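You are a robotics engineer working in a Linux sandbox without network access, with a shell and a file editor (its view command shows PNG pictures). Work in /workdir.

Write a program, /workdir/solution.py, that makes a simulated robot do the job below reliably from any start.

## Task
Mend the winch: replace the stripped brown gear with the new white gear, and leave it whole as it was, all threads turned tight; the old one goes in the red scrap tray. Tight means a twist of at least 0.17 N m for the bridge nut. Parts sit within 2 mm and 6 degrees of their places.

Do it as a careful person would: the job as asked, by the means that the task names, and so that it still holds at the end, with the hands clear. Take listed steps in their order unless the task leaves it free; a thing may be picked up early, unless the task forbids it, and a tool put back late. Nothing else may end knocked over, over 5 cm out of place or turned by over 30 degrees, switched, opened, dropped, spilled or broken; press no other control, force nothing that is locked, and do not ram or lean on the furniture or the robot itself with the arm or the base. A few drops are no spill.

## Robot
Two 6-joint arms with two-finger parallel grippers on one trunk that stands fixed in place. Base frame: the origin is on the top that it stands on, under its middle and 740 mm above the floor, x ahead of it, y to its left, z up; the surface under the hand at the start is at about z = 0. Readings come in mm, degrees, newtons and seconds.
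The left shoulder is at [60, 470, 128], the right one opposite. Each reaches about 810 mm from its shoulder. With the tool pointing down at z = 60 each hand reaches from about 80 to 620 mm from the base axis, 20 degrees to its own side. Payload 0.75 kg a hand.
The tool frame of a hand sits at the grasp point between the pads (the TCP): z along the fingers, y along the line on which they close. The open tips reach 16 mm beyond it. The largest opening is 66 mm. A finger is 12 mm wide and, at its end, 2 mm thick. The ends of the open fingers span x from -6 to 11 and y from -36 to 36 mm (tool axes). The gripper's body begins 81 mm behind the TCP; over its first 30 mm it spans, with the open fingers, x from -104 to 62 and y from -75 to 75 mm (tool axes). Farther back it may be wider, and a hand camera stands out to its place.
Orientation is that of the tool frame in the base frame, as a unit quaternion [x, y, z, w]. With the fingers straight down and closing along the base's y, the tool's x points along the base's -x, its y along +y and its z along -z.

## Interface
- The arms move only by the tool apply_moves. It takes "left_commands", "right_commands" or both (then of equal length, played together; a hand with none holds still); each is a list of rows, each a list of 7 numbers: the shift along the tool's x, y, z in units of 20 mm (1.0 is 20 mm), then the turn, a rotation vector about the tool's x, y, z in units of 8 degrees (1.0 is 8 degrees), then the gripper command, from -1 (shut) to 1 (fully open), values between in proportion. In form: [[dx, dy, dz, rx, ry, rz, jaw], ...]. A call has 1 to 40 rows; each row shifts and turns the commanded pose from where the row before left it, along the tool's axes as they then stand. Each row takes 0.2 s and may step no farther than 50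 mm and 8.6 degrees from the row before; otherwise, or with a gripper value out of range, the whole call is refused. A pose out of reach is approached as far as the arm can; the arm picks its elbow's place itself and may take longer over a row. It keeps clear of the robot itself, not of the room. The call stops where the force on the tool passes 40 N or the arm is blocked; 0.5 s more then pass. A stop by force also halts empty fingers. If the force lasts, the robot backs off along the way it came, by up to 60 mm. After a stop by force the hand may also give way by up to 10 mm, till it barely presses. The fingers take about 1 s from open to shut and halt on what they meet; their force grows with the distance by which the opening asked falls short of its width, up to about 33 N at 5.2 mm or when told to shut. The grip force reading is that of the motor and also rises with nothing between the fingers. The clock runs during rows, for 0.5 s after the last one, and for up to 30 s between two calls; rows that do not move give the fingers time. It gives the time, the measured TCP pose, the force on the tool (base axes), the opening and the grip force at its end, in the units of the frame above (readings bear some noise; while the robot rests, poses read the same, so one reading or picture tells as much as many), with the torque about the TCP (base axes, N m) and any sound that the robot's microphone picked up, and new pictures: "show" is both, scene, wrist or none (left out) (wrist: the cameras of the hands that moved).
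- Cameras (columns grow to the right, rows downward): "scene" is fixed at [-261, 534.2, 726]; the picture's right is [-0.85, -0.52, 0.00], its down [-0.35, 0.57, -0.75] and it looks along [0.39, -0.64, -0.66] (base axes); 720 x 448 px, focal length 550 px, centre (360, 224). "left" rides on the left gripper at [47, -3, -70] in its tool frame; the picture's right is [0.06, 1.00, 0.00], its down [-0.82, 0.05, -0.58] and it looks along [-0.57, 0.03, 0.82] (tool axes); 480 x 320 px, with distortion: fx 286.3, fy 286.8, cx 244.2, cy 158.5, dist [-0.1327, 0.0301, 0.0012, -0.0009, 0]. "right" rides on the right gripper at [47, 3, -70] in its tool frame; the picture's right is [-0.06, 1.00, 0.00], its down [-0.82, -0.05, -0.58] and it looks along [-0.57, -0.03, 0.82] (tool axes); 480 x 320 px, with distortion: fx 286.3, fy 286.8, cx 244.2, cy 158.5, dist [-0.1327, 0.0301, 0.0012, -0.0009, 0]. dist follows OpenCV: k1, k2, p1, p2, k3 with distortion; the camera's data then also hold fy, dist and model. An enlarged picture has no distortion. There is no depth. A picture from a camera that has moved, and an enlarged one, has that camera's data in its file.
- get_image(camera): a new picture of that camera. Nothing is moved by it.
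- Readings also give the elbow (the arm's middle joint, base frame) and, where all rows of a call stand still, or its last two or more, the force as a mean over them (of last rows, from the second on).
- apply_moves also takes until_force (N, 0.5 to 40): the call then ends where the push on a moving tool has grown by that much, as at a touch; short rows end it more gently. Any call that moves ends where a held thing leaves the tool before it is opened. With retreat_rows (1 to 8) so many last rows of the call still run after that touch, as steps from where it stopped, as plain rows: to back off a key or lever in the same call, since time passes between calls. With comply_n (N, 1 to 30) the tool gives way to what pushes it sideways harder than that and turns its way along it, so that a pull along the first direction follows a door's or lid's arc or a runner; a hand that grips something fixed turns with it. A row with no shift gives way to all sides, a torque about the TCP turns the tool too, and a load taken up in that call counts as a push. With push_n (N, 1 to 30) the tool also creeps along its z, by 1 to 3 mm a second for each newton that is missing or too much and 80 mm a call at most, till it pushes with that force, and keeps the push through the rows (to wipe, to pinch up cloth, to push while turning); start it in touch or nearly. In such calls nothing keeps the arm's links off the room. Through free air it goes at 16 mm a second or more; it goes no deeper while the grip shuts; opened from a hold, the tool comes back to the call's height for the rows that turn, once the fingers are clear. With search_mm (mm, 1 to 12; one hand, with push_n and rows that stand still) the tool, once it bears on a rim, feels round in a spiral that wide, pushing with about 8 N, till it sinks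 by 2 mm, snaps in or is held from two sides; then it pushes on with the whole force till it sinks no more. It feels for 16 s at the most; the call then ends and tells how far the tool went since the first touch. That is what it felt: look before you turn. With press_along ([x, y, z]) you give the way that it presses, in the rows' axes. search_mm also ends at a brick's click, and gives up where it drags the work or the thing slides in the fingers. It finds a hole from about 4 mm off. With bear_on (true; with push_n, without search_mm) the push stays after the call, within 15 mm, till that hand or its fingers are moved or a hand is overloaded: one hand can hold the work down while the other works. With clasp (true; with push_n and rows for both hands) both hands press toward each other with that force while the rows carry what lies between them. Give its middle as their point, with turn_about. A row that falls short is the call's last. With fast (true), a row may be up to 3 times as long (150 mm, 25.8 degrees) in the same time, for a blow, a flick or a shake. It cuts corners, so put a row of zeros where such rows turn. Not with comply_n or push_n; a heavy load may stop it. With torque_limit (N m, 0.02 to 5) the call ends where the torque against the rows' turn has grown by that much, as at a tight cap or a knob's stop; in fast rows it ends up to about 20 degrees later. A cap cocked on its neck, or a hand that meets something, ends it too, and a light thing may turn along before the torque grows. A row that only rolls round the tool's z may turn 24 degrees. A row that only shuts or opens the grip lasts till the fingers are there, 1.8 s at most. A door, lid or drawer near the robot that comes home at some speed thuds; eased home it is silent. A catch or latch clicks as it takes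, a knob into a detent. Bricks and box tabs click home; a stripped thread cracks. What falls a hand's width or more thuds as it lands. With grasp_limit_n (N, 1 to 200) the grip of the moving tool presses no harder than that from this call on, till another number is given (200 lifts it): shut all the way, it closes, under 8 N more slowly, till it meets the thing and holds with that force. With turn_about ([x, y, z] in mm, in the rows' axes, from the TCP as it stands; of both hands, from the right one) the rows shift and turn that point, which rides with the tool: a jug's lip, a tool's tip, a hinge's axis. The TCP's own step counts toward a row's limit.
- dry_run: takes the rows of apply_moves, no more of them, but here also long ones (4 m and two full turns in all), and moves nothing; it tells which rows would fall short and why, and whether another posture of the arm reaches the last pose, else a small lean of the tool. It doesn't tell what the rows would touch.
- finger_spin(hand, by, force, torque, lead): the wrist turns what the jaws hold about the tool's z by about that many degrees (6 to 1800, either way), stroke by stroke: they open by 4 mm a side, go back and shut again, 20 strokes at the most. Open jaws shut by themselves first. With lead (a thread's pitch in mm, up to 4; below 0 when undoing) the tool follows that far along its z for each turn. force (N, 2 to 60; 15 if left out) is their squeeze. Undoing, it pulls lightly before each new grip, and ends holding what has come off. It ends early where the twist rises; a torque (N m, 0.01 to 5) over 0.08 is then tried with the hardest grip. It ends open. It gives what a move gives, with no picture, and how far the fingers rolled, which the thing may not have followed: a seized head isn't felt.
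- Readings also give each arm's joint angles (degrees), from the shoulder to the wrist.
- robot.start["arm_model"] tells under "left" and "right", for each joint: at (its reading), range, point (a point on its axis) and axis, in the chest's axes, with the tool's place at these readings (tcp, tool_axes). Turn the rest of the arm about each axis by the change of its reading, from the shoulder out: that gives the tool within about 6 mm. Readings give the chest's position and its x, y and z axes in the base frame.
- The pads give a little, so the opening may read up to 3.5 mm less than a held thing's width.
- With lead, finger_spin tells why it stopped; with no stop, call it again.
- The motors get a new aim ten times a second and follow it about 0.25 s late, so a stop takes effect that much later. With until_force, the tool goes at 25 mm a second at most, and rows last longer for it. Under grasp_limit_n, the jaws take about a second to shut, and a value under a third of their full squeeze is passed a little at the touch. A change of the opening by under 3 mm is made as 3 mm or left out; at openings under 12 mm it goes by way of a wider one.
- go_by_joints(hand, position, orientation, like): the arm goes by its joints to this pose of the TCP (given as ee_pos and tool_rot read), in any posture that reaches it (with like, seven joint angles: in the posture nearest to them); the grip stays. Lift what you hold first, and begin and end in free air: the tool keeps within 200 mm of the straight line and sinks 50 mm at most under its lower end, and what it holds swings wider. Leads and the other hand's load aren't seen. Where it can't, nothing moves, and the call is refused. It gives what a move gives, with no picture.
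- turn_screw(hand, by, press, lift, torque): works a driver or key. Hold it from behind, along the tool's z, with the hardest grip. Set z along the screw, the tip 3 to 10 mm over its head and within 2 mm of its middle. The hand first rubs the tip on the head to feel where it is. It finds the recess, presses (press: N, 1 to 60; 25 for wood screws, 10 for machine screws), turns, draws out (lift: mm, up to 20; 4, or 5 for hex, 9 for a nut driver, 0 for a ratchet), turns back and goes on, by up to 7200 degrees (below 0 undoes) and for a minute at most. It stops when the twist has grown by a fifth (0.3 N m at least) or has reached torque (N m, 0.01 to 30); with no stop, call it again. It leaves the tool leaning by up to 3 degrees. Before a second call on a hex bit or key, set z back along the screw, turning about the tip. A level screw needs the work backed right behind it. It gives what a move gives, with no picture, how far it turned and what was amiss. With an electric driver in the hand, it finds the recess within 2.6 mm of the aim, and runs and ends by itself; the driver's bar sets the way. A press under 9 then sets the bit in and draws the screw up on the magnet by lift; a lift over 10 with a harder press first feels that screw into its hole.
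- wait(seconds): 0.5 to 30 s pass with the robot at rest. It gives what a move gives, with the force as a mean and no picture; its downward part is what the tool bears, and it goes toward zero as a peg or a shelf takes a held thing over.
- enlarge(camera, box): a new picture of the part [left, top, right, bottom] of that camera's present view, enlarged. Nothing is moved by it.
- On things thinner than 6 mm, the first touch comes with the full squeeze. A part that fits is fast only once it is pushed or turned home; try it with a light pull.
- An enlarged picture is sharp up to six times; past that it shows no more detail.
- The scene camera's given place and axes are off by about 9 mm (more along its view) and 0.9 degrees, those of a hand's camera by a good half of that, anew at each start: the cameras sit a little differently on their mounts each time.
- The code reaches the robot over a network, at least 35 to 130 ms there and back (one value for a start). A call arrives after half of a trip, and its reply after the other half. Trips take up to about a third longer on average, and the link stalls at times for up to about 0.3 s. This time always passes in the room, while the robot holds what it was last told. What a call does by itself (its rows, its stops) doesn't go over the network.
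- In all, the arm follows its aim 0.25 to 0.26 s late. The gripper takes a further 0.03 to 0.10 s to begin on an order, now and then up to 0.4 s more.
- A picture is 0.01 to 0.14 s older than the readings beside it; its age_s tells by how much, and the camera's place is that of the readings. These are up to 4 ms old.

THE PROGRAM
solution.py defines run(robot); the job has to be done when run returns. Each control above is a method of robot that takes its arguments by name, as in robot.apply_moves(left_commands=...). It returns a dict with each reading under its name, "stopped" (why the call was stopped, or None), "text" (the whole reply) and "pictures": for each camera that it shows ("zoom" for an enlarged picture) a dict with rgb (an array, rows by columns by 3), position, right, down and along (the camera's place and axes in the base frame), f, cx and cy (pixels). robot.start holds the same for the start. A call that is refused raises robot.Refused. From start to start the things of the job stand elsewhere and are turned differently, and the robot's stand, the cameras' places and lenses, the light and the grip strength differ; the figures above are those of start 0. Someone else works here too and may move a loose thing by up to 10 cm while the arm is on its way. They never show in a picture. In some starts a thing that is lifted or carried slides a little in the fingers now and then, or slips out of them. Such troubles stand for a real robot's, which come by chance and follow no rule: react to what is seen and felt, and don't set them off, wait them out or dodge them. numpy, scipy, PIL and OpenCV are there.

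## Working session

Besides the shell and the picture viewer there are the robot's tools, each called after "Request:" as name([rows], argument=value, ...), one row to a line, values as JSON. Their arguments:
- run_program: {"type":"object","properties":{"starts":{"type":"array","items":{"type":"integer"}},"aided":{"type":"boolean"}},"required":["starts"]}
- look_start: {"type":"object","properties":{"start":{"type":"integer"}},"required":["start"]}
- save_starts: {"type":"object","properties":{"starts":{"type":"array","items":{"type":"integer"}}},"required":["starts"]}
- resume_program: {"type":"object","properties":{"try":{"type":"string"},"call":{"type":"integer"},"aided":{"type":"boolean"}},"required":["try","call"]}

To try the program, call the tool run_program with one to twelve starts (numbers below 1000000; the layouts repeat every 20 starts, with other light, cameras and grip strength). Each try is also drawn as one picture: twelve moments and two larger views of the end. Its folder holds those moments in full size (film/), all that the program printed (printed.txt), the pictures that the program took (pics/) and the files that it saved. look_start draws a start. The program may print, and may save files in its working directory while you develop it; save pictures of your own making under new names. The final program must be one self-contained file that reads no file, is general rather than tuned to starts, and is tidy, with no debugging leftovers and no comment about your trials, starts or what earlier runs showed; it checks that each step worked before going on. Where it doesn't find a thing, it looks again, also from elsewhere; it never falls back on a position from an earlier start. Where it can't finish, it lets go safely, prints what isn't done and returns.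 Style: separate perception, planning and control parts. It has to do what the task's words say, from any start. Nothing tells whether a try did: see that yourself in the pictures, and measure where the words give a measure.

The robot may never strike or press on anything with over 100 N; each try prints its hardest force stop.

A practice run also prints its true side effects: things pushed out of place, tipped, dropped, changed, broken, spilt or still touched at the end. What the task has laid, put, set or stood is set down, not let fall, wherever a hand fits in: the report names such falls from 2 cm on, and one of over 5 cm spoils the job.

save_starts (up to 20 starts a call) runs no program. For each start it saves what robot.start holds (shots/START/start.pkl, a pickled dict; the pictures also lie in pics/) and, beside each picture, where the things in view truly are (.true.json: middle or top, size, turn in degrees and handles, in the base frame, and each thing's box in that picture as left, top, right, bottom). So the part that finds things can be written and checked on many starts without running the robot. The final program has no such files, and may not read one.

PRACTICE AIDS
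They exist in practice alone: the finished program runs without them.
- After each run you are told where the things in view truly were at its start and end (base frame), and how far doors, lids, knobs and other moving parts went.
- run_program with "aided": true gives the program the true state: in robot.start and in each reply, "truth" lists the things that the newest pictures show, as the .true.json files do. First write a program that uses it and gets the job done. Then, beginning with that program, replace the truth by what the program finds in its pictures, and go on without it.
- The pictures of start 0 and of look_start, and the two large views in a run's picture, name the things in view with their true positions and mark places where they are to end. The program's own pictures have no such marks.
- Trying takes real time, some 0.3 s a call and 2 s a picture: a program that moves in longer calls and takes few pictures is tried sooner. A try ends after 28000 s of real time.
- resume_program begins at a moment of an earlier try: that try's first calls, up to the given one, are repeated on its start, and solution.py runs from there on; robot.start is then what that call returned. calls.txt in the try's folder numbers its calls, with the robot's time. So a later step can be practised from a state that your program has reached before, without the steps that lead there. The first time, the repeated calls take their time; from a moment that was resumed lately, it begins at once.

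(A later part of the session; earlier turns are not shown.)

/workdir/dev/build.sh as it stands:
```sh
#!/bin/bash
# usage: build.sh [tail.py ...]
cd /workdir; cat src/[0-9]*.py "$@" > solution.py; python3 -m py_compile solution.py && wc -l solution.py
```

Request:
run_program(starts=[100,101,102,103,104,105,106,107,108,109,110,111], aided=true)

```text
start 100: the program ran to its end; ended at 1062 s after 519 calls; force stops 0; side effects: none; picture: runs/026_start100/film.png
truly, at the start (base frame, mm): white gear middle [148.0, -236.0, 20.0], turned 168.0 degrees; green gear middle [135.0, -50.0, 56.0], turned -90.0 degrees; red gear middle [135.0, -90.0, 72.0], turned -90.0 degrees; bearing bridge middle [135.0, -50.0, 76.0], turned -90.0 degrees; winch drum middle [135.0, -90.0, 92.0], turned -90.0 degrees; bridge nut middle [135.0, 36.0, 87.0], turned -90.0 degrees; bridge nut middle [135.0, -136.0, 87.0], turned -90.0 degrees; stripped brown gear middle [135.0, -10.0, 51.0], turned -90.0 degrees; scrap tray top [186.0, 271.0, 4.0], turned -67.0 degrees; leaflet middle [425.0, -14.0, 133.0], turned -87.0 degrees; red scrap tray middle [186.0, 271.0, 14.0], turned -67.0 degrees
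truly, at the end (base frame, mm): white gear middle [135.0, -10.0, 51.0], turned -121.0 degrees; green gear middle [135.0, -50.0, 56.0], turned -94.0 degrees; red gear middle [135.0, -90.0, 72.0], turned -90.0 degrees; bearing bridge middle [135.0, -50.0, 76.0], turned -90.0 degrees; winch drum middle [135.0, -90.0, 92.0], turned -90.0 degrees; bridge nut middle [135.0, 36.0, 88.0], turned -131.0 degrees; bridge nut middle [135.0, -136.0, 88.0], turned 115.0 degrees; stripped brown gear middle [193.0, 273.0, 24.0], turned -89.0 degrees; scrap tray top [186.0, 271.0, 4.0], turned -67.0 degrees; red scrap tray middle [186.0, 271.0, 14.0], turned -67.0 degrees
Setback: the near nut does not take its thread
Setback: the near nut does not take its thread
The winch is mended.

start 101: the program ran to its end; ended at 1237 s after 476 calls; force stops 0; side effects: none; picture: runs/026_start101/film.png
truly, at the start (base frame, mm): white gear middle [150.0, -312.0, 20.0], turned -54.0 degrees; green gear middle [185.0, -100.0, 56.0], turned -90.0 degrees; red gear middle [185.0, -140.0, 72.0], turned -90.0 degrees; bearing bridge middle [185.0, -100.0, 76.0], turned -90.0 degrees; winch drum middle [185.0, -140.0, 92.0], turned -90.0 degrees; bridge nut middle [185.0, -14.0, 87.0], turned -90.0 degrees; bridge nut middle [185.0, -186.0, 87.0], turned -90.0 degrees; stripped brown gear middle [185.0, -60.0, 51.0], turned -90.0 degrees; scrap tray top [360.0, 175.0, 4.0], turned -55.0 degrees; leaflet middle [453.0, -182.0, 133.0], turned -80.0 degrees; red scrap tray middle [360.0, 175.0, 14.0], turned -55.0 degrees
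truly, at the end (base frame, mm): white gear middle [150.0, -312.0, 20.0], turned -54.0 degrees; green gear middle [185.0, -100.0, 56.0], turned -90.0 degrees; red gear middle [209.0, -122.0, 57.0], turned -111.0 degrees; bearing bridge middle [304.0, -268.0, 4.0], turned -90.0 degrees; winch drum middle [64.0, -228.0, 11.0], turned -91.0 degrees; bridge nut middle [62.0, -138.0, 8.0], turned 134.0 degrees; bridge nut middle [240.0, -314.0, 8.0], turned -6.0 degrees; stripped brown gear middle [185.0, -60.0, 51.0], turned -90.0 degrees; scrap tray top [360.0, 175.0, 4.0], turned -55.0 degrees; red scrap tray middle [360.0, 175.0, 14.0], turned -55.0 degrees
Setback: the red gear slipped out of the fingers
Setback: the right arm did not get through
Setback: the red gear is not found
Setback: the red gear is not found
Setback: the right arm did not get through
Setback: the red gear is not found
Setback: the red gear is not found
Setback: the red gear is not found
Stopped: the step with the red gear does not work
Not done: take off the red gear, take off the green gear, scrap the brown gear, put on the white gear, put on the green gear, put on the red gear, put on the bridge, screw on the near nut, screw on the far nut, put on the drum

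start 102: the program ran to its end; ended at 985 s after 452 calls; force stops 0; side effects: none; picture: runs/026_start102/film.png
truly, at the start (base frame, mm): white gear middle [277.0, -171.0, 20.0], turned 58.0 degrees; green gear middle [185.0, 0.0, 56.0], turned -90.0 degrees; red gear middle [185.0, -40.0, 72.0], turned -90.0 degrees; bearing bridge middle [185.0, 0.0, 76.0], turned -90.0 degrees; winch drum middle [185.0, -40.0, 92.0], turned -90.0 degrees; bridge nut middle [185.0, 86.0, 87.0], turned -90.0 degrees; bridge nut middle [185.0, -86.0, 87.0], turned -90.0 degrees; stripped brown gear middle [185.0, 40.0, 51.0], turned -90.0 degrees; scrap tray top [175.0, 242.0, 4.0], turned -110.0 degrees; leaflet middle [482.0, -38.0, 133.0], turned -85.0 degrees; red scrap tray middle [175.0, 242.0, 14.0], turned -110.0 degrees
truly, at the end (base frame, mm): white gear middle [185.0, 40.0, 51.0], turned 154.0 degrees; green gear middle [185.0, 0.0, 56.0], turned -90.0 degrees; red gear middle [185.0, -40.0, 72.0], turned -91.0 degrees; bearing bridge middle [185.0, 0.0, 76.0], turned -90.0 degrees; winch drum middle [185.0, -40.0, 92.0], turned -151.0 degrees; bridge nut middle [185.0, 86.0, 88.0], turned 146.0 degrees; bridge nut middle [185.0, -86.0, 88.0], turned 128.0 degrees; stripped brown gear middle [174.0, 240.0, 24.0], turned -91.0 degrees; scrap tray top [175.0, 242.0, 4.0], turned -110.0 degrees; red scrap tray middle [175.0, 242.0, 14.0], turned -110.0 degrees
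The winch is mended.

start 103: the program ran to its end; ended at 985 s after 441 calls; force stops 0; side effects: none; picture: runs/026_start103/film.png
truly, at the start (base frame, mm): white gear middle [265.0, -263.0, 20.0], turned 177.0 degrees; green gear middle [235.0, -50.0, 56.0], turned -90.0 degrees; red gear middle [235.0, -90.0, 72.0], turned -90.0 degrees; bearing bridge middle [235.0, -50.0, 76.0], turned -90.0 degrees; winch drum middle [235.0, -90.0, 92.0], turned -90.0 degrees; bridge nut middle [235.0, 36.0, 87.0], turned -90.0 degrees; bridge nut middle [235.0, -136.0, 87.0], turned -90.0 degrees; stripped brown gear middle [235.0, -10.0, 51.0], turned -90.0 degrees; scrap tray top [293.0, 222.0, 4.0], turned -90.0 degrees; leaflet middle [461.0, -85.0, 133.0], turned -83.0 degrees; red scrap tray middle [293.0, 222.0, 14.0], turned -90.0 degrees
truly, at the end (base frame, mm): white gear middle [235.0, -10.0, 51.0], turned -88.0 degrees; green gear middle [235.0, -50.0, 56.0], turned -91.0 degrees; red gear middle [235.0, -90.0, 72.0], turned -91.0 degrees; bearing bridge middle [235.0, -50.0, 76.0], turned -90.0 degrees; winch drum middle [235.0, -90.0, 92.0], turned -91.0 degrees; bridge nut middle [235.0, 36.0, 88.0], turned 74.0 degrees; bridge nut middle [235.0, -136.0, 87.0], turned 120.0 degrees; stripped brown gear middle [296.0, 218.0, 24.0], turned -90.0 degrees; scrap tray top [293.0, 222.0, 4.0], turned -90.0 degrees; red scrap tray middle [293.0, 222.0, 14.0], turned -90.0 degrees
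The winch is mended.

start 104: the program ran to its end; ended at 995 s after 462 calls; force stops 0; side effects: none; picture: runs/026_start104/film.png
truly, at the start (base frame, mm): white gear middle [348.0, -349.0, 20.0], turned 82.0 degrees; green gear middle [285.0, -100.0, 56.0], turned -90.0 degrees; red gear middle [285.0, -140.0, 72.0], turned -90.0 degrees; bearing bridge middle [285.0, -100.0, 76.0], turned -90.0 degrees; winch drum middle [285.0, -140.0, 92.0], turned -90.0 degrees; bridge nut middle [285.0, -14.0, 87.0], turned -90.0 degrees; bridge nut middle [285.0, -186.0, 87.0], turned -90.0 degrees; stripped brown gear middle [285.0, -60.0, 51.0], turned -90.0 degrees; scrap tray top [299.0, 144.0, 4.0], turned -87.0 degrees; leaflet middle [584.0, -159.0, 133.0], turned -83.0 degrees; red scrap tray middle [299.0, 144.0, 14.0], turned -87.0 degrees
truly, at the end (base frame, mm): white gear middle [285.0, -60.0, 51.0], turned 170.0 degrees; green gear middle [285.0, -100.0, 56.0], turned -90.0 degrees; red gear middle [285.0, -140.0, 72.0], turned -92.0 degrees; bearing bridge middle [285.0, -100.0, 76.0], turned -90.0 degrees; winch drum middle [285.0, -140.0, 92.0], turned -90.0 degrees; bridge nut middle [285.0, -14.0, 88.0], turned 112.0 degrees; bridge nut middle [285.0, -186.0, 88.0], turned 139.0 degrees; stripped brown gear middle [302.0, 140.0, 24.0], turned -105.0 degrees; scrap tray top [299.0, 144.0, 4.0], turned -87.0 degrees; red scrap tray middle [299.0, 144.0, 14.0], turned -87.0 degrees
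The winch is mended.

start 105: the program ran to its end; ended at 1118 s after 516 calls; force stops 0; side effects: none; picture: runs/026_start105/film.png
truly, at the start (base frame, mm): white gear middle [441.0, -161.0, 20.0], turned -76.0 degrees; green gear middle [335.0, -50.0, 56.0], turned -90.0 degrees; red gear middle [335.0, -90.0, 72.0], turned -90.0 degrees; bearing bridge middle [335.0, -50.0, 76.0], turned -90.0 degrees; winch drum middle [335.0, -90.0, 92.0], turned -90.0 degrees; bridge nut middle [335.0, 36.0, 87.0], turned -90.0 degrees; bridge nut middle [335.0, -136.0, 87.0], turned -90.0 degrees; stripped brown gear middle [335.0, -10.0, 51.0], turned -90.0 degrees; scrap tray top [396.0, 258.0, 4.0], turned -88.0 degrees; red scrap tray middle [396.0, 258.0, 14.0], turned -88.0 degrees; leaflet middle [625.0, -43.0, 133.0], turned -94.0 degrees
truly, at the end (base frame, mm): white gear middle [335.0, -10.0, 51.0], turned -23.0 degrees; green gear middle [335.0, -50.0, 56.0], turned -89.0 degrees; red gear middle [335.0, -90.0, 72.0], turned -91.0 degrees; bearing bridge middle [335.0, -50.0, 76.0], turned -90.0 degrees; winch drum middle [335.0, -90.0, 92.0], turned -28.0 degrees; bridge nut middle [335.0, 36.0, 88.0], turned 114.0 degrees; bridge nut middle [335.0, -136.0, 88.0], turned -121.0 degrees; stripped brown gear middle [398.0, 257.0, 24.0], turned 4.0 degrees; scrap tray top [396.0, 258.0, 4.0], turned -88.0 degrees; red scrap tray middle [396.0, 258.0, 14.0], turned -88.0 degrees
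Setback: the red gear slipped out of the fingers
Setback: the white gear slipped out of the fingers
The winch is mended.

start 106: the program ran to its end; ended at 1085 s after 491 calls; force stops 0; side effects: none; picture: runs/026_start106/film.png
truly, at the start (base frame, mm): white gear middle [1.0, -214.0, 20.0], turned 123.0 degrees; green gear middle [135.0, -100.0, 56.0], turned -90.0 degrees; red gear middle [135.0, -140.0, 72.0], turned -90.0 degrees; bearing bridge middle [135.0, -100.0, 76.0], turned -90.0 degrees; winch drum middle [135.0, -140.0, 92.0], turned -90.0 degrees; bridge nut middle [135.0, -14.0, 87.0], turned -90.0 degrees; bridge nut middle [135.0, -186.0, 87.0], turned -90.0 degrees; stripped brown gear middle [135.0, -60.0, 51.0], turned -90.0 degrees; scrap tray top [157.0, 195.0, 4.0], turned -122.0 degrees; leaflet middle [401.0, -49.0, 133.0], turned -91.0 degrees; red scrap tray middle [157.0, 195.0, 14.0], turned -122.0 degrees
truly, at the end (base frame, mm): white gear middle [135.0, -60.0, 51.0], turned 155.0 degrees; green gear middle [135.0, -100.0, 56.0], turned -107.0 degrees; red gear middle [135.0, -140.0, 72.0], turned -95.0 degrees; bearing bridge middle [135.0, -101.0, 76.0], turned -90.0 degrees; winch drum middle [135.0, -140.0, 92.0], turned -90.0 degrees; bridge nut middle [135.0, -14.0, 88.0], turned -70.0 degrees; bridge nut middle [135.0, -186.0, 88.0], turned 133.0 degrees; stripped brown gear middle [157.0, 192.0, 24.0], turned -125.0 degrees; scrap tray top [157.0, 195.0, 4.0], turned -122.0 degrees; red scrap tray middle [157.0, 195.0, 14.0], turned -122.0 degrees
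The winch is mended.

start 107: the program ran to its end; ended at 984 s after 448 calls; force stops 0; side effects: none; picture: runs/026_start107/film.png
truly, at the start (base frame, mm): white gear middle [395.0, -193.0, 20.0], turned -81.0 degrees; green gear middle [285.0, -50.0, 56.0], turned -90.0 degrees; red gear middle [285.0, -90.0, 72.0], turned -90.0 degrees; bearing bridge middle [285.0, -50.0, 76.0], turned -90.0 degrees; winch drum middle [285.0, -90.0, 92.0], turned -90.0 degrees; bridge nut middle [285.0, 36.0, 87.0], turned -90.0 degrees; bridge nut middle [285.0, -136.0, 87.0], turned -90.0 degrees; stripped brown gear middle [285.0, -10.0, 51.0], turned -90.0 degrees; scrap tray top [365.0, 261.0, 4.0], turned -90.0 degrees; leaflet middle [579.0, 38.0, 133.0], turned -95.0 degrees; red scrap tray middle [365.0, 261.0, 14.0], turned -90.0 degrees
truly, at the end (base frame, mm): white gear middle [285.0, -10.0, 51.0], turned -23.0 degrees; green gear middle [285.0, -50.0, 56.0], turned -91.0 degrees; red gear middle [285.0, -90.0, 72.0], turned -90.0 degrees; bearing bridge middle [285.0, -50.0, 76.0], turned -90.0 degrees; winch drum middle [286.0, -90.0, 92.0], turned -90.0 degrees; bridge nut middle [285.0, 36.0, 88.0], turned 119.0 degrees; bridge nut middle [285.0, -136.0, 87.0], turned -116.0 degrees; stripped brown gear middle [366.0, 257.0, 24.0], turned 41.0 degrees; scrap tray top [365.0, 261.0, 4.0], turned -90.0 degrees; red scrap tray middle [365.0, 261.0, 14.0], turned -90.0 degrees
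The winch is mended.

start 108: the program ran to its end; ended at 1041 s after 469 calls; force stops 0; side effects: none; picture: runs/026_start108/film.png
truly, at the start (base frame, mm): white gear middle [351.0, -141.0, 20.0], turned 80.0 degrees; green gear middle [235.0, -100.0, 56.0], turned -90.0 degrees; red gear middle [235.0, -140.0, 72.0], turned -90.0 degrees; bearing bridge middle [235.0, -100.0, 76.0], turned -90.0 degrees; winch drum middle [235.0, -140.0, 92.0], turned -90.0 degrees; bridge nut middle [235.0, -14.0, 87.0], turned -90.0 degrees; bridge nut middle [235.0, -186.0, 87.0], turned -90.0 degrees; stripped brown gear middle [235.0, -60.0, 51.0], turned -90.0 degrees; scrap tray top [231.0, 119.0, 4.0], turned 27.0 degrees; red scrap tray middle [231.0, 119.0, 14.0], turned 27.0 degrees; leaflet middle [510.0, -191.0, 133.0], turned -88.0 degrees
truly, at the end (base frame, mm): white gear middle [235.0, -60.0, 51.0], turned 138.0 degrees; green gear middle [235.0, -100.0, 56.0], turned -95.0 degrees; red gear middle [235.0, -140.0, 72.0], turned -85.0 degrees; bearing bridge middle [235.0, -100.0, 76.0], turned -90.0 degrees; winch drum middle [235.0, -140.0, 92.0], turned -90.0 degrees; bridge nut middle [235.0, -14.0, 88.0], turned 109.0 degrees; bridge nut middle [235.0, -186.0, 88.0], turned 115.0 degrees; stripped brown gear middle [234.0, 110.0, 24.0], turned -138.0 degrees; scrap tray top [231.0, 119.0, 4.0], turned 27.0 degrees; leaflet middle [510.0, -191.0, 133.0], turned -88.0 degrees; red scrap tray middle [231.0, 119.0, 14.0], turned 27.0 degrees
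The winch is mended.

start 109: the program ran to its end; ended at 993 s after 436 calls; force stops 0; side effects: none; picture: runs/026_start109/film.png
truly, at the start (base frame, mm): white gear middle [302.0, 43.0, 20.0], turned 116.0 degrees; green gear middle [185.0, -50.0, 56.0], turned -90.0 degrees; red gear middle [185.0, -90.0, 72.0], turned -90.0 degrees; bearing bridge middle [185.0, -50.0, 76.0], turned -90.0 degrees; winch drum middle [185.0, -90.0, 92.0], turned -90.0 degrees; bridge nut middle [185.0, 36.0, 87.0], turned -90.0 degrees; bridge nut middle [185.0, -136.0, 87.0], turned -90.0 degrees; stripped brown gear middle [185.0, -10.0, 51.0], turned -90.0 degrees; scrap tray top [96.0, 150.0, 4.0], turned 48.0 degrees; leaflet middle [470.0, -25.0, 133.0], turned -92.0 degrees; red scrap tray middle [96.0, 150.0, 14.0], turned 48.0 degrees
truly, at the end (base frame, mm): white gear middle [185.0, -10.0, 51.0], turned 74.0 degrees; green gear middle [185.0, -50.0, 56.0], turned -85.0 degrees; red gear middle [185.0, -90.0, 72.0], turned -90.0 degrees; bearing bridge middle [185.0, -50.0, 76.0], turned -90.0 degrees; winch drum middle [185.0, -90.0, 92.0], turned -150.0 degrees; bridge nut middle [185.0, 36.0, 88.0], turned 143.0 degrees; bridge nut middle [185.0, -136.0, 88.0], turned 123.0 degrees; stripped brown gear middle [103.0, 156.0, 24.0], turned -127.0 degrees; scrap tray top [96.0, 150.0, 4.0], turned 48.0 degrees; red scrap tray middle [96.0, 150.0, 14.0], turned 48.0 degrees
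The winch is mended.

start 110: the program ran to its end; ended at 1051 s after 493 calls; force stops 0; side effects: none; picture: runs/026_start110/film.png
truly, at the start (base frame, mm): white gear middle [141.0, -173.0, 20.0], turned 2.0 degrees; green gear middle [285.0, -100.0, 56.0], turned -90.0 degrees; red gear middle [285.0, -140.0, 72.0], turned -90.0 degrees; bearing bridge middle [285.0, -100.0, 76.0], turned -90.0 degrees; winch drum middle [285.0, -140.0, 92.0], turned -90.0 degrees; bridge nut middle [285.0, -14.0, 87.0], turned -90.0 degrees; bridge nut middle [285.0, -186.0, 87.0], turned -90.0 degrees; stripped brown gear middle [285.0, -60.0, 51.0], turned -90.0 degrees; scrap tray top [357.0, 138.0, 4.0], turned -77.0 degrees; red scrap tray middle [357.0, 138.0, 14.0], turned -77.0 degrees; leaflet middle [594.0, -33.0, 133.0], turned -86.0 degrees
truly, at the end (base frame, mm): white gear middle [285.0, -60.0, 51.0], turned -74.0 degrees; green gear middle [285.0, -100.0, 56.0], turned -94.0 degrees; red gear middle [285.0, -140.0, 72.0], turned -91.0 degrees; bearing bridge middle [285.0, -100.0, 76.0], turned -90.0 degrees; winch drum middle [285.0, -140.0, 92.0], turned -91.0 degrees; bridge nut middle [285.0, -14.0, 88.0], turned 108.0 degrees; bridge nut middle [285.0, -186.0, 88.0], turned -175.0 degrees; stripped brown gear middle [358.0, 138.0, 24.0], turned -118.0 degrees; scrap tray top [357.0, 138.0, 4.0], turned -77.0 degrees; red scrap tray middle [357.0, 138.0, 14.0], turned -77.0 degrees
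The winch is mended.

start 111: the program ran to its end; ended at 1030 s after 478 calls; force stops 0; side effects: none; picture: runs/026_start111/film.png
truly, at the start (base frame, mm): white gear middle [203.0, -284.0, 20.0], turned -102.0 degrees; green gear middle [235.0, -100.0, 56.0], turned -90.0 degrees; red gear middle [235.0, -140.0, 72.0], turned -90.0 degrees; bearing bridge middle [235.0, -100.0, 76.0], turned -90.0 degrees; winch drum middle [235.0, -140.0, 92.0], turned -90.0 degrees; bridge nut middle [235.0, -14.0, 87.0], turned -90.0 degrees; bridge nut middle [235.0, -186.0, 87.0], turned -90.0 degrees; stripped brown gear middle [235.0, -60.0, 51.0], turned -90.0 degrees; scrap tray top [197.0, 200.0, 4.0], turned -117.0 degrees; red scrap tray middle [197.0, 200.0, 14.0], turned -117.0 degrees; leaflet middle [533.0, -46.0, 133.0], turned -85.0 degrees
truly, at the end (base frame, mm): white gear middle [235.0, -60.0, 51.0], turned -24.0 degrees; green gear middle [235.0, -100.0, 56.0], turned -87.0 degrees; red gear middle [235.0, -140.0, 72.0], turned -76.0 degrees; bearing bridge middle [235.0, -100.0, 76.0], turned -90.0 degrees; winch drum middle [235.0, -140.0, 92.0], turned -73.0 degrees; bridge nut middle [235.0, -14.0, 88.0], turned 132.0 degrees; bridge nut middle [235.0, -186.0, 88.0], turned -116.0 degrees; stripped brown gear middle [201.0, 192.0, 24.0], turned -145.0 degrees; scrap tray top [197.0, 200.0, 4.0], turned -117.0 degrees; red scrap tray middle [197.0, 200.0, 14.0], turned -117.0 degrees
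Setback: the fingers meet something at the bridge
The winch is mended.
```

```bash
cd /workdir; for s in 101 105; do echo "--- $s"; grep -v "fit#" runs/026_start$s/log.txt | grep -B7 -A3 "SETBACK.*slipped" | cut -c1-330; done
```

```text
--- 101
  [380] r tool [ 190.  -141.6   77.5] tilt [ 0.  -0.1] yaw 90.8 lag [ 1.  -0.7  2.1 -0.  -0.3  0.3] F [-0.1  1.8  4.6] M [-0.16 -0.04 -0.03] w 21.1 32.7 
== lift red gear
      TRUTH red gear [186.0, -138.0, 96.0] -90.0 0
  [382] r tool [ 190.6 -139.8  101.8] tilt [ 0.1 -0. ] yaw 90.8 lag [ 0.6 -3.1 -8.6 -1.6  0.6 -0.1] F [ 0.2  1.  -6. ] M [ 0.11 -0.01  0.03] w 21.1 33.0 
== set_down 
      TRUTH red gear [209.0, -122.0, 57.0] -111.0 98
  [384] r tool [ 224.3 -223.6  149.6] tilt [ 0.2 -0.3] yaw 73.1 lag [-73.3 208.9  72.5   2.1   0.2  64.8] F [ 1.  -0.5  0.7] M [0.08 0.06 0.14] w 0.0 22.9 stopped in row 6 (right hand): the held thing left the tool; the commanded pose is now the measured one stopped in row 6 (right hand): the held thing left the tool; the comman
SETBACK the red gear slipped out of the fingers
CHECKPOINT setback180 call 180 real 321s
== back_off
== locate red gear
--- 105
   miss [1.3 0.4 0.1]
      TRUTH green gear [335.0, -50.0, 56.0] -89.0 0
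      TRUTH red gear [335.0, -90.0, 72.0] -93.0 0
  [382] r tool [335.7 -91.5  78. ] tilt [0.1 0.1] yaw 89.4 lag [-0.4 -0.1  0.7 -0.1  0.1 -0.3] F [-1.9 -2.6  2.9] M [ 0.17 -0.06 -0.15] w 21.0 32.8 
== lift red gear
      TRUTH red gear [335.0, -89.0, 72.0] -92.0 2
  [385] r tool [335.1 -91.6 102.2] tilt [0.1 0.3] yaw 89.4 lag [ -2.7  -3.1 -15.6  -1.7   1.5   0.3] F [1.2 3.  2.5] M [-0.12  0.11  0.02] w 10.8 33.3 stopped in row 8 (right hand): the held thing left the tool; the commanded pose is now the measured one stopped in row 8 (right hand): the held thing left the tool; the commanded 
SETBACK the red gear slipped out of the fingers
CHECKPOINT setback178 call 178 real 308s
== back_off
      TRUTH red gear [335.0, -90.0, 72.0] -92.0 0
--
== lift white gear
      TRUTH white gear [442.0, -162.0, 31.0] -75.0 0
  [545] r tool [ 442.8 -162.7   52.6] tilt [-0.7  0.6] yaw 38.6 lag [ -5.5  -1.9 -15.7  -0.8   2.2  -0.1] F [ 1.2  0.1 -6.3] M [ 0.13  0.   -0.01] w 12.0 33.0 
== slide_on
== offer 
      TRUTH white gear [445.0, -162.0, 20.0] -73.0 0
  [547] r tool [ 429.1 -145.1  146.5] tilt [-0.6  0.6] yaw 44.9 lag [  95.  -133.5   -2.8   -2.1    1.6  -46.1] F [-1.  -0.9 -0.6] M [0.07 0.03 0.03] w 0.0 25.9 stopped in row 5 (right hand): the held thing left the tool; the commanded pose is now the measured one stopped in row 5 (right hand): the held thing left the tool; the 
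SETBACK the white gear slipped out of the fingers
CHECKPOINT setback250 call 250 real 433s
== back_off
== locate white gear
```

```bash
cd /workdir && ls && wc -l src/* dev/* 2>/dev/null && cat dev/build.sh
```

```text
__pycache__
dev
pics
runs
shots
solution.py
src
start0
     81 src/10_geometry.py
    118 src/20_shapes.py
     99 src/25_model.py
    209 src/30_vision.py
    106 src/40_plan.py
    175 src/50_world.py
    123 src/60_planning.py
    281 src/70_arm.py
    265 src/80_hand.py
    159 src/90_job.py
     25 dev/base0.py
      3 dev/build.sh
     34 dev/bundle.py
     16 dev/cal1.py
     14 dev/cal2.py
      8 dev/cal3.py
     27 dev/col1.py
      5 dev/fing0.py
     25 dev/fing1.py
     33 dev/fing2.py
     17 dev/fing3.py
     15 dev/fits.py
     16 dev/fol.py
     14 dev/fric1.py
     19 dev/fric2.py
     32 dev/geo1.py
     13 dev/geo2.py
     31 dev/geo3.py
    125 dev/hooks.py
    115 dev/kin.pkl
     40 dev/kin1.py
     20 dev/lay.py
     15 dev/lib.py
     10 dev/mont.py
      8 dev/ov.py
      8 dev/set1.py
     10 dev/show.py
      0 dev/src_v1
     15 dev/st.py
     34 dev/sv1.py
     25 dev/sv2.py
      8 dev/sv3.py
     15 dev/t_a.py
     14 dev/t_b.py
     15 dev/t_cal.py
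     50 dev/t_data.py
     90 dev/t_dis.py
     17 dev/t_fric.py
     20 dev/t_set.py
     16 dev/t_survey.py
   2633 total
```

```bash
cd /workdir && cat src/10_geometry* src/20_shapes* src/25_model*
```

```text
import cv2
import numpy as np
from scipy.optimize import least_squares
from scipy.spatial import ConvexHull
from scipy.spatial.transform import Rotation

# ============================================================================
# Geometry: poses are 4 x 4 matrices, lengths are mm, angles are degrees
# ============================================================================

EX, EY, EZ = np.eye(3)


def unit(v):
    return v / np.maximum(np.linalg.norm(v, axis=-1, keepdims=True), 1e-9)


def turn(vector):
    """Rotation matrix of a rotation vector."""
    return Rotation.from_rotvec(np.radians(vector)).as_matrix()


def turn_of(matrix):
    """Rotation vector of a rotation matrix."""
    return np.degrees(Rotation.from_matrix(matrix).as_rotvec())


def pose(position=(0, 0, 0), rotation=None):
    result = np.eye(4)
    result[:3, 3] = position
    if rotation is not None:
        result[:3, :3] = rotation
    return result


def upright(position, yaw=0.0):
    return pose(position, turn(EZ * yaw))


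def inverse(frame):
    return pose(-frame[:3, :3].T @ frame[:3, 3], frame[:3, :3].T)


def carry(frame, points):
    return np.asarray(points, float) @ frame[:3, :3].T + frame[:3, 3]


def shifted(frame, offset):
    return pose(offset) @ frame


def twisted(frame, twist):
    """The frame shifted by twist[:3] and turned about its origin by twist[3:]."""
    return pose(frame[:3, 3] + twist[:3], turn(twist[3:]) @ frame[:3, :3])


def twist_between(start, end):
    return np.r_[end[:3, 3] - start[:3, 3], turn_of(end[:3, :3] @ start[:3, :3].T)]


def yaw_of(frame):
    return float(np.degrees(np.arctan2(frame[1, 0], frame[0, 0])))


def tilt_of(frame):
    return float(np.degrees(np.arccos(np.clip(frame[2, 2], -1, 1))))


def wrapped(angle, period=360.0):
    return (angle + period / 2) % period - period / 2


def look_of(tool):
    """The direction in which the camera of a hand looks."""
    return wrapped(yaw_of(tool) + 180)


def fingers_down(position, yaw):
    """Tool pose with the fingers straight down and the camera looking toward yaw."""
    return pose(position, turn(EZ * yaw) @ np.diag([-1.0, 1.0, -1.0]))


# ============================================================================
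# Shapes: simple solids that give their edges and can be hit by rays
# ============================================================================

SKIN = 0.2


def slab(origin, rays, low, high):
    """Ray parameters at which rays enter and leave the range low..high of one axis."""
    rays = np.where(np.abs(rays) < 1e-9, 1e-9, rays)
    a, b = (low - origin) / rays, (high - origin) / rays
    return np.minimum(a, b), np.maximum(a, b)


def line_samples(start, end, step):
    start, end = np.asarray(start, float), np.asarray(end, float)
    count = max(2, int(np.linalg.norm(end - start) / step))
    share = (np.arange(count)[:, None] + 0.5) / count
    return start + share * (end - start), np.tile(unit(end - start), (count, 1))


class Cylinder:
    """An upright cylinder. Its edges are any of t(op rim), b(ottom rim) and s(ides)."""

    def __init__(self, x, y, radius, low, high, colour, edges="tbs", step=2.0):
        self.centre, self.radius, self.low, self.high = np.array([x, y], float), radius, low, high
        self.colour, self.kinds, self.step = colour, edges, step

    def hit(self, origin, rays):
        offset = origin[:2] - self.centre
        a = np.maximum((rays[:, :2] ** 2).sum(1), 1e-12)
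        b = rays[:, :2] @ offset
        square = b * b - a * (offset @ offset - (self.radius - SKIN) ** 2)
        root = np.sqrt(np.maximum(square, 0))
        enter, leave = slab(origin[2], rays[:, 2], self.low, self.high - SKIN)
        enter, leave = np.maximum(enter, (-b - root) / a), np.minimum(leave, (root - b) / a)
        return np.where((square > 0) & (enter < leave) & (enter > 0), enter, np.inf)

    def edges(self, eye):
        count = max(14, int(2 * np.pi * round(self.radius) / self.step))
        angle = np.arange(count) * 2 * np.pi / count
        radial = np.c_[np.cos(angle), np.sin(angle), np.zeros(count)]
        for kind, z in (("t", self.high), ("b", self.low)):
            if kind in self.kinds:
                yield np.r_[self.centre, z] + self.radius * radial, np.cross(EZ, radial)
        offset = eye[:2] - self.centre
        if "s" in self.kinds:
            spread = np.arccos(min(1.0, self.radius / max(np.linalg.norm(offset), 1e-6)))
            for side in np.arctan2(offset[1], offset[0]) + np.array([-spread, spread]):
                foot = self.centre + self.radius * np.array([np.cos(side), np.sin(side)])
                yield line_samples([*foot, self.low], [*foot, self.high], self.step)


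class Block:
    """A box whose top edges are rounded by fillet and whose corners are left out over corner."""

    def __init__(self, low, high, colour, fillet=0.0, corner=2.0, edges="tb", step=3.0):
        self.low, self.high = np.array(low, float), np.array(high, float)
        self.colour, self.fillet, self.corner, self.kinds, self.step = colour, fillet, corner, edges, step

    def hit(self, origin, rays):
        skin = SKIN + 0.3 * self.fillet
        enter, leave = slab(origin, rays, self.low + [skin, skin, 0], self.high - skin)
        enter, leave = enter.max(1), leave.min(1)
        return np.where((enter < leave) & (enter > 0), enter, np.inf)

    def edges(self, eye):
        for axis in (0, 1):
            for sign, place in ((-1, self.low[axis]), (1, self.high[axis])):
                outward = sign * np.eye(3)[axis]
                start, end = self.low + self.corner, self.high - self.corner
                start[axis] = end[axis] = place
                facing = sign * (eye[axis] - place) > 0
                if facing and "b" in self.kinds:
                    start[2] = end[2] = self.low[2]
                    yield line_samples(start, end, self.step)
                if "t" in self.kinds and not (facing and self.fillet):
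                    start[2] = end[2] = self.high[2]
                    points, along = line_samples(start, end, self.step)
                    points -= self.fillet * (outward + EZ)
                    normal = unit(np.cross(along, eye - points))
                    yield points + self.fillet * normal * np.sign(normal @ (outward + EZ))[:, None], along


class Hull:
    """A convex solid, with edges between the listed pairs of its corners."""

    def __init__(self, corners, pairs, colour, step=1.0):
        self.corners, self.pairs, self.colour, self.step = np.array(corners, float), pairs, colour, step
        self.faces = ConvexHull(self.corners).equations

    def hit(self, origin, rays):
        closing = rays @ self.faces[:, :3].T
        closing = np.where(np.abs(closing) < 1e-9, 1e-9, closing)
        distance = -(self.faces[:, :3] @ origin + self.faces[:, 3] + SKIN) / closing
        enter = np.where(closing < 0, distance, -np.inf).max(1)
        leave = np.where(closing > 0, distance, np.inf).min(1)
        return np.where((enter < leave) & (enter > 0), enter, np.inf)

    def edges(self, eye):
        for a, b in self.pairs:
            yield line_samples(self.corners[a], self.corners[b], self.step)


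class Placed:
    """A solid that is set into another frame."""

    def __init__(self, solid, frame):
        self.solid, self.frame, self.back, self.colour = solid, frame, inverse(frame), solid.colour

    def hit(self, origin, rays):
        return self.solid.hit(carry(self.back, origin), rays @ self.frame[:3, :3])

    def edges(self, eye):
        for points, along in self.solid.edges(carry(self.back, eye)):
            yield carry(self.frame, points), along @ self.frame[:3, :3].T


# ============================================================================
# What the things look like. The winch's frame lies on the table under the
# middle pin, with y toward the first gear and x toward the motor's side.
# ============================================================================

TABLE, BLUE, METAL, BLACK = (180, 168, 138), (70, 88, 112), (200, 200, 198), (48, 48, 47)
YELLOW, RED, GREEN, BROWN = (225, 180, 50), (170, 62, 55), (62, 125, 72), (130, 105, 72)
WHITE, BRASS, HOLE = (210, 206, 196), (165, 122, 40), (120, 120, 118)

TIP = np.array([2.5, 0.0, 16.0])


def fingers(opening):
    """The ends of both fingers, in the tool's frame."""
    corners = np.array([(-5, 0, 0), (5, 0, 0), (5, 1.6, 0), (-5, 1.6, 0),
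                        (-18.3, 3.7, -36), (18.3, 3.7, -36), (11.8, 18.1, -36), (-11.8, 18.1, -36)])
    return [Hull((corners + [0, opening / 2, 0]) * [1, side, 1] + TIP, [(0, 1), (0, 4), (2, 6)], BLACK)
            for side in (-1, 1)]


def finger_bulk(opening):
    """Corners of two convex lumps a finger that hold all of it that the hand's camera sees."""
    blade = np.array([(-5, 0, 0), (5, 0, 0), (5, 1.6, 0), (-27.2, 6.2, -60), (16.3, 6.2, -60), (16.3, 29, -60)])
    root = np.array([(13, 3.7, -38), (13, 60, -38), (24, 5, -50), (24, 60, -50),
                     (24, 5, -66), (24, 60, -66), (-20, 6, -60), (-20, 60, -60)])
    return [(lump + [0, opening / 2, 0]) * [1, side, 1] + TIP for lump in (blade, root) for side in (-1, 1)]


STUD_Y, STUD_TOP, THREAD_TOP, PITCH = 86.0, 87.0, 86.0, 1.0
PIN_TOP, STUB_TOP, KEY_TOP = 78.5, 64.5, 93.0


def frame_solids():
    """The fixed parts of the winch."""
    solids = [Block([-37, -100, 0], [62.5, 100, 30], BLUE, fillet=2.5, corner=4, edges="t"),
              Block([-7.3, -118.2, 0], [32.7, 118.2, 2], METAL, corner=1, edges="t"),
              Cylinder(40.4, 40, 14.5, 31, 38.5, BRASS, ""), Cylinder(40.4, 40, 9.6, 31, 39.2, BRASS, "t")]
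    for y in (-STUD_Y, STUD_Y):
        solids += [Cylinder(0, y, 7, 30, 72, METAL), Cylinder(0, y, 2.95, 72, STUD_TOP - 1, HOLE, "s"),
                   Cylinder(0, y, 2.1, 80, STUD_TOP, METAL, "t")]
    for y, collar, top in ((40, 31, PIN_TOP), (0, 41, PIN_TOP), (-40, 51, STUB_TOP)):
        solids += [Cylinder(0, y, 6.9, 30, collar, BRASS), Cylinder(0, y, 2.95, collar, top - 2, HOLE, "s"),
                   Cylinder(0, y, 1.9, collar, top, METAL, "t")]
    return solids


def gear_solids(colour, height):
    return [Cylinder(0, 0, 29.5, 0, 7.5, colour, ""), Cylinder(0, 0, 24.5, 0, 8, colour, "t"),
            Cylinder(0, 0, 14.5, 8, 19.5, colour, ""), Cylinder(0, 0, 7, 20, height, colour, "ts", 1.0)]


def output_gear_solids():
    return [Cylinder(0, 0, 29.5, 0, 7.5, RED, ""), Cylinder(0, 0, 24.5, 0, 8, RED, "t"),
            Cylinder(0, 0, 11, 8, 19.8, RED, "tb", 1.5), Cylinder(0, 0, 8.1, 20, 29.8, RED, "t", 1.5),
            Cylinder(0, 0, 6.8, 30, 42, RED, "")]


def bridge_solids():
    return [Block([-15, -100, 0], [15, 100, 8], METAL, corner=8), Cylinder(0, -40, 8.25, 7, 8.01, HOLE, "t"),
            *(Cylinder(0, y, 3.2, 7, 8.01, HOLE, "t") for y in (-STUD_Y, 0, 40, STUD_Y))]


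def drum_solids():
    return [Cylinder(0, 0, 19, 19, 22, YELLOW), Cylinder(0, 0, 15, 3, 19, YELLOW, "s"),
            Cylinder(0, 0, 19, 0, 3, YELLOW)]


def nut_solids():
    return [Cylinder(0, 0, 12.1, 3.2, 14.8, BLACK, step=1.5)]


class Part:
    """A part of the winch and where it is believed to be. Its frame lies in the middle of its foot.

    tone: the class of its colour; size: its length (0 if it is round), breadth and height;
    seat: its foot in the winch's frame; clear: the height of its foot when just off its pins;
    width: what the fingers take hold of; tips: how high above its foot the fingertips go.
    """

    def __init__(self, name, solids, tone, size, seat, clear, width, tips):
        self.name, self.solids, self.tone = name, solids, tone
        self.length, self.breadth, self.height = size
        self.seat, self.clear, self.width, self.tips = pose(seat), clear, width, tips
        self.threaded = name.endswith("nut")
        self.swing = {"bridge": 0.8, "drum": 18.0}.get(name, 6.0)
        self.frame, self.fitted, self.gripped, self.in_hand = None, False, None, None


def make_parts():
    parts = [Part("drum", drum_solids(), "yellow", (0, 38, 22), (0, -40, 81), KEY_TOP, 38, 8),
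             Part("far nut", nut_solids(), "black", (0, 25, 15), (0, -STUD_Y, 80), STUD_TOP, 25, 5.5),
             Part("near nut", nut_solids(), "black", (0, 25, 15), (0, STUD_Y, 80), STUD_TOP, 25, 5.5),
             Part("bridge", bridge_solids(), "grey", (200, 30, 8), (0, 0, 72), KEY_TOP, 30, 1.5),
             Part("red gear", output_gear_solids(), "red", (0, 58, 42), (0, -40, 51), STUB_TOP, 22, 11),
             Part("green gear", gear_solids(GREEN, 30), "green", (0, 58, 30), (0, 0, 41), PIN_TOP, 14, 23),
             Part("brown gear", gear_solids(BROWN, 40), "brown", (0, 58, 40), (0, 40, 31), PIN_TOP, 14, 24),
             Part("white gear", gear_solids(WHITE, 40), "white", (0, 58, 40), (0, 40, 31), PIN_TOP, 14, 24)]
    return {part.name: part for part in parts}
```

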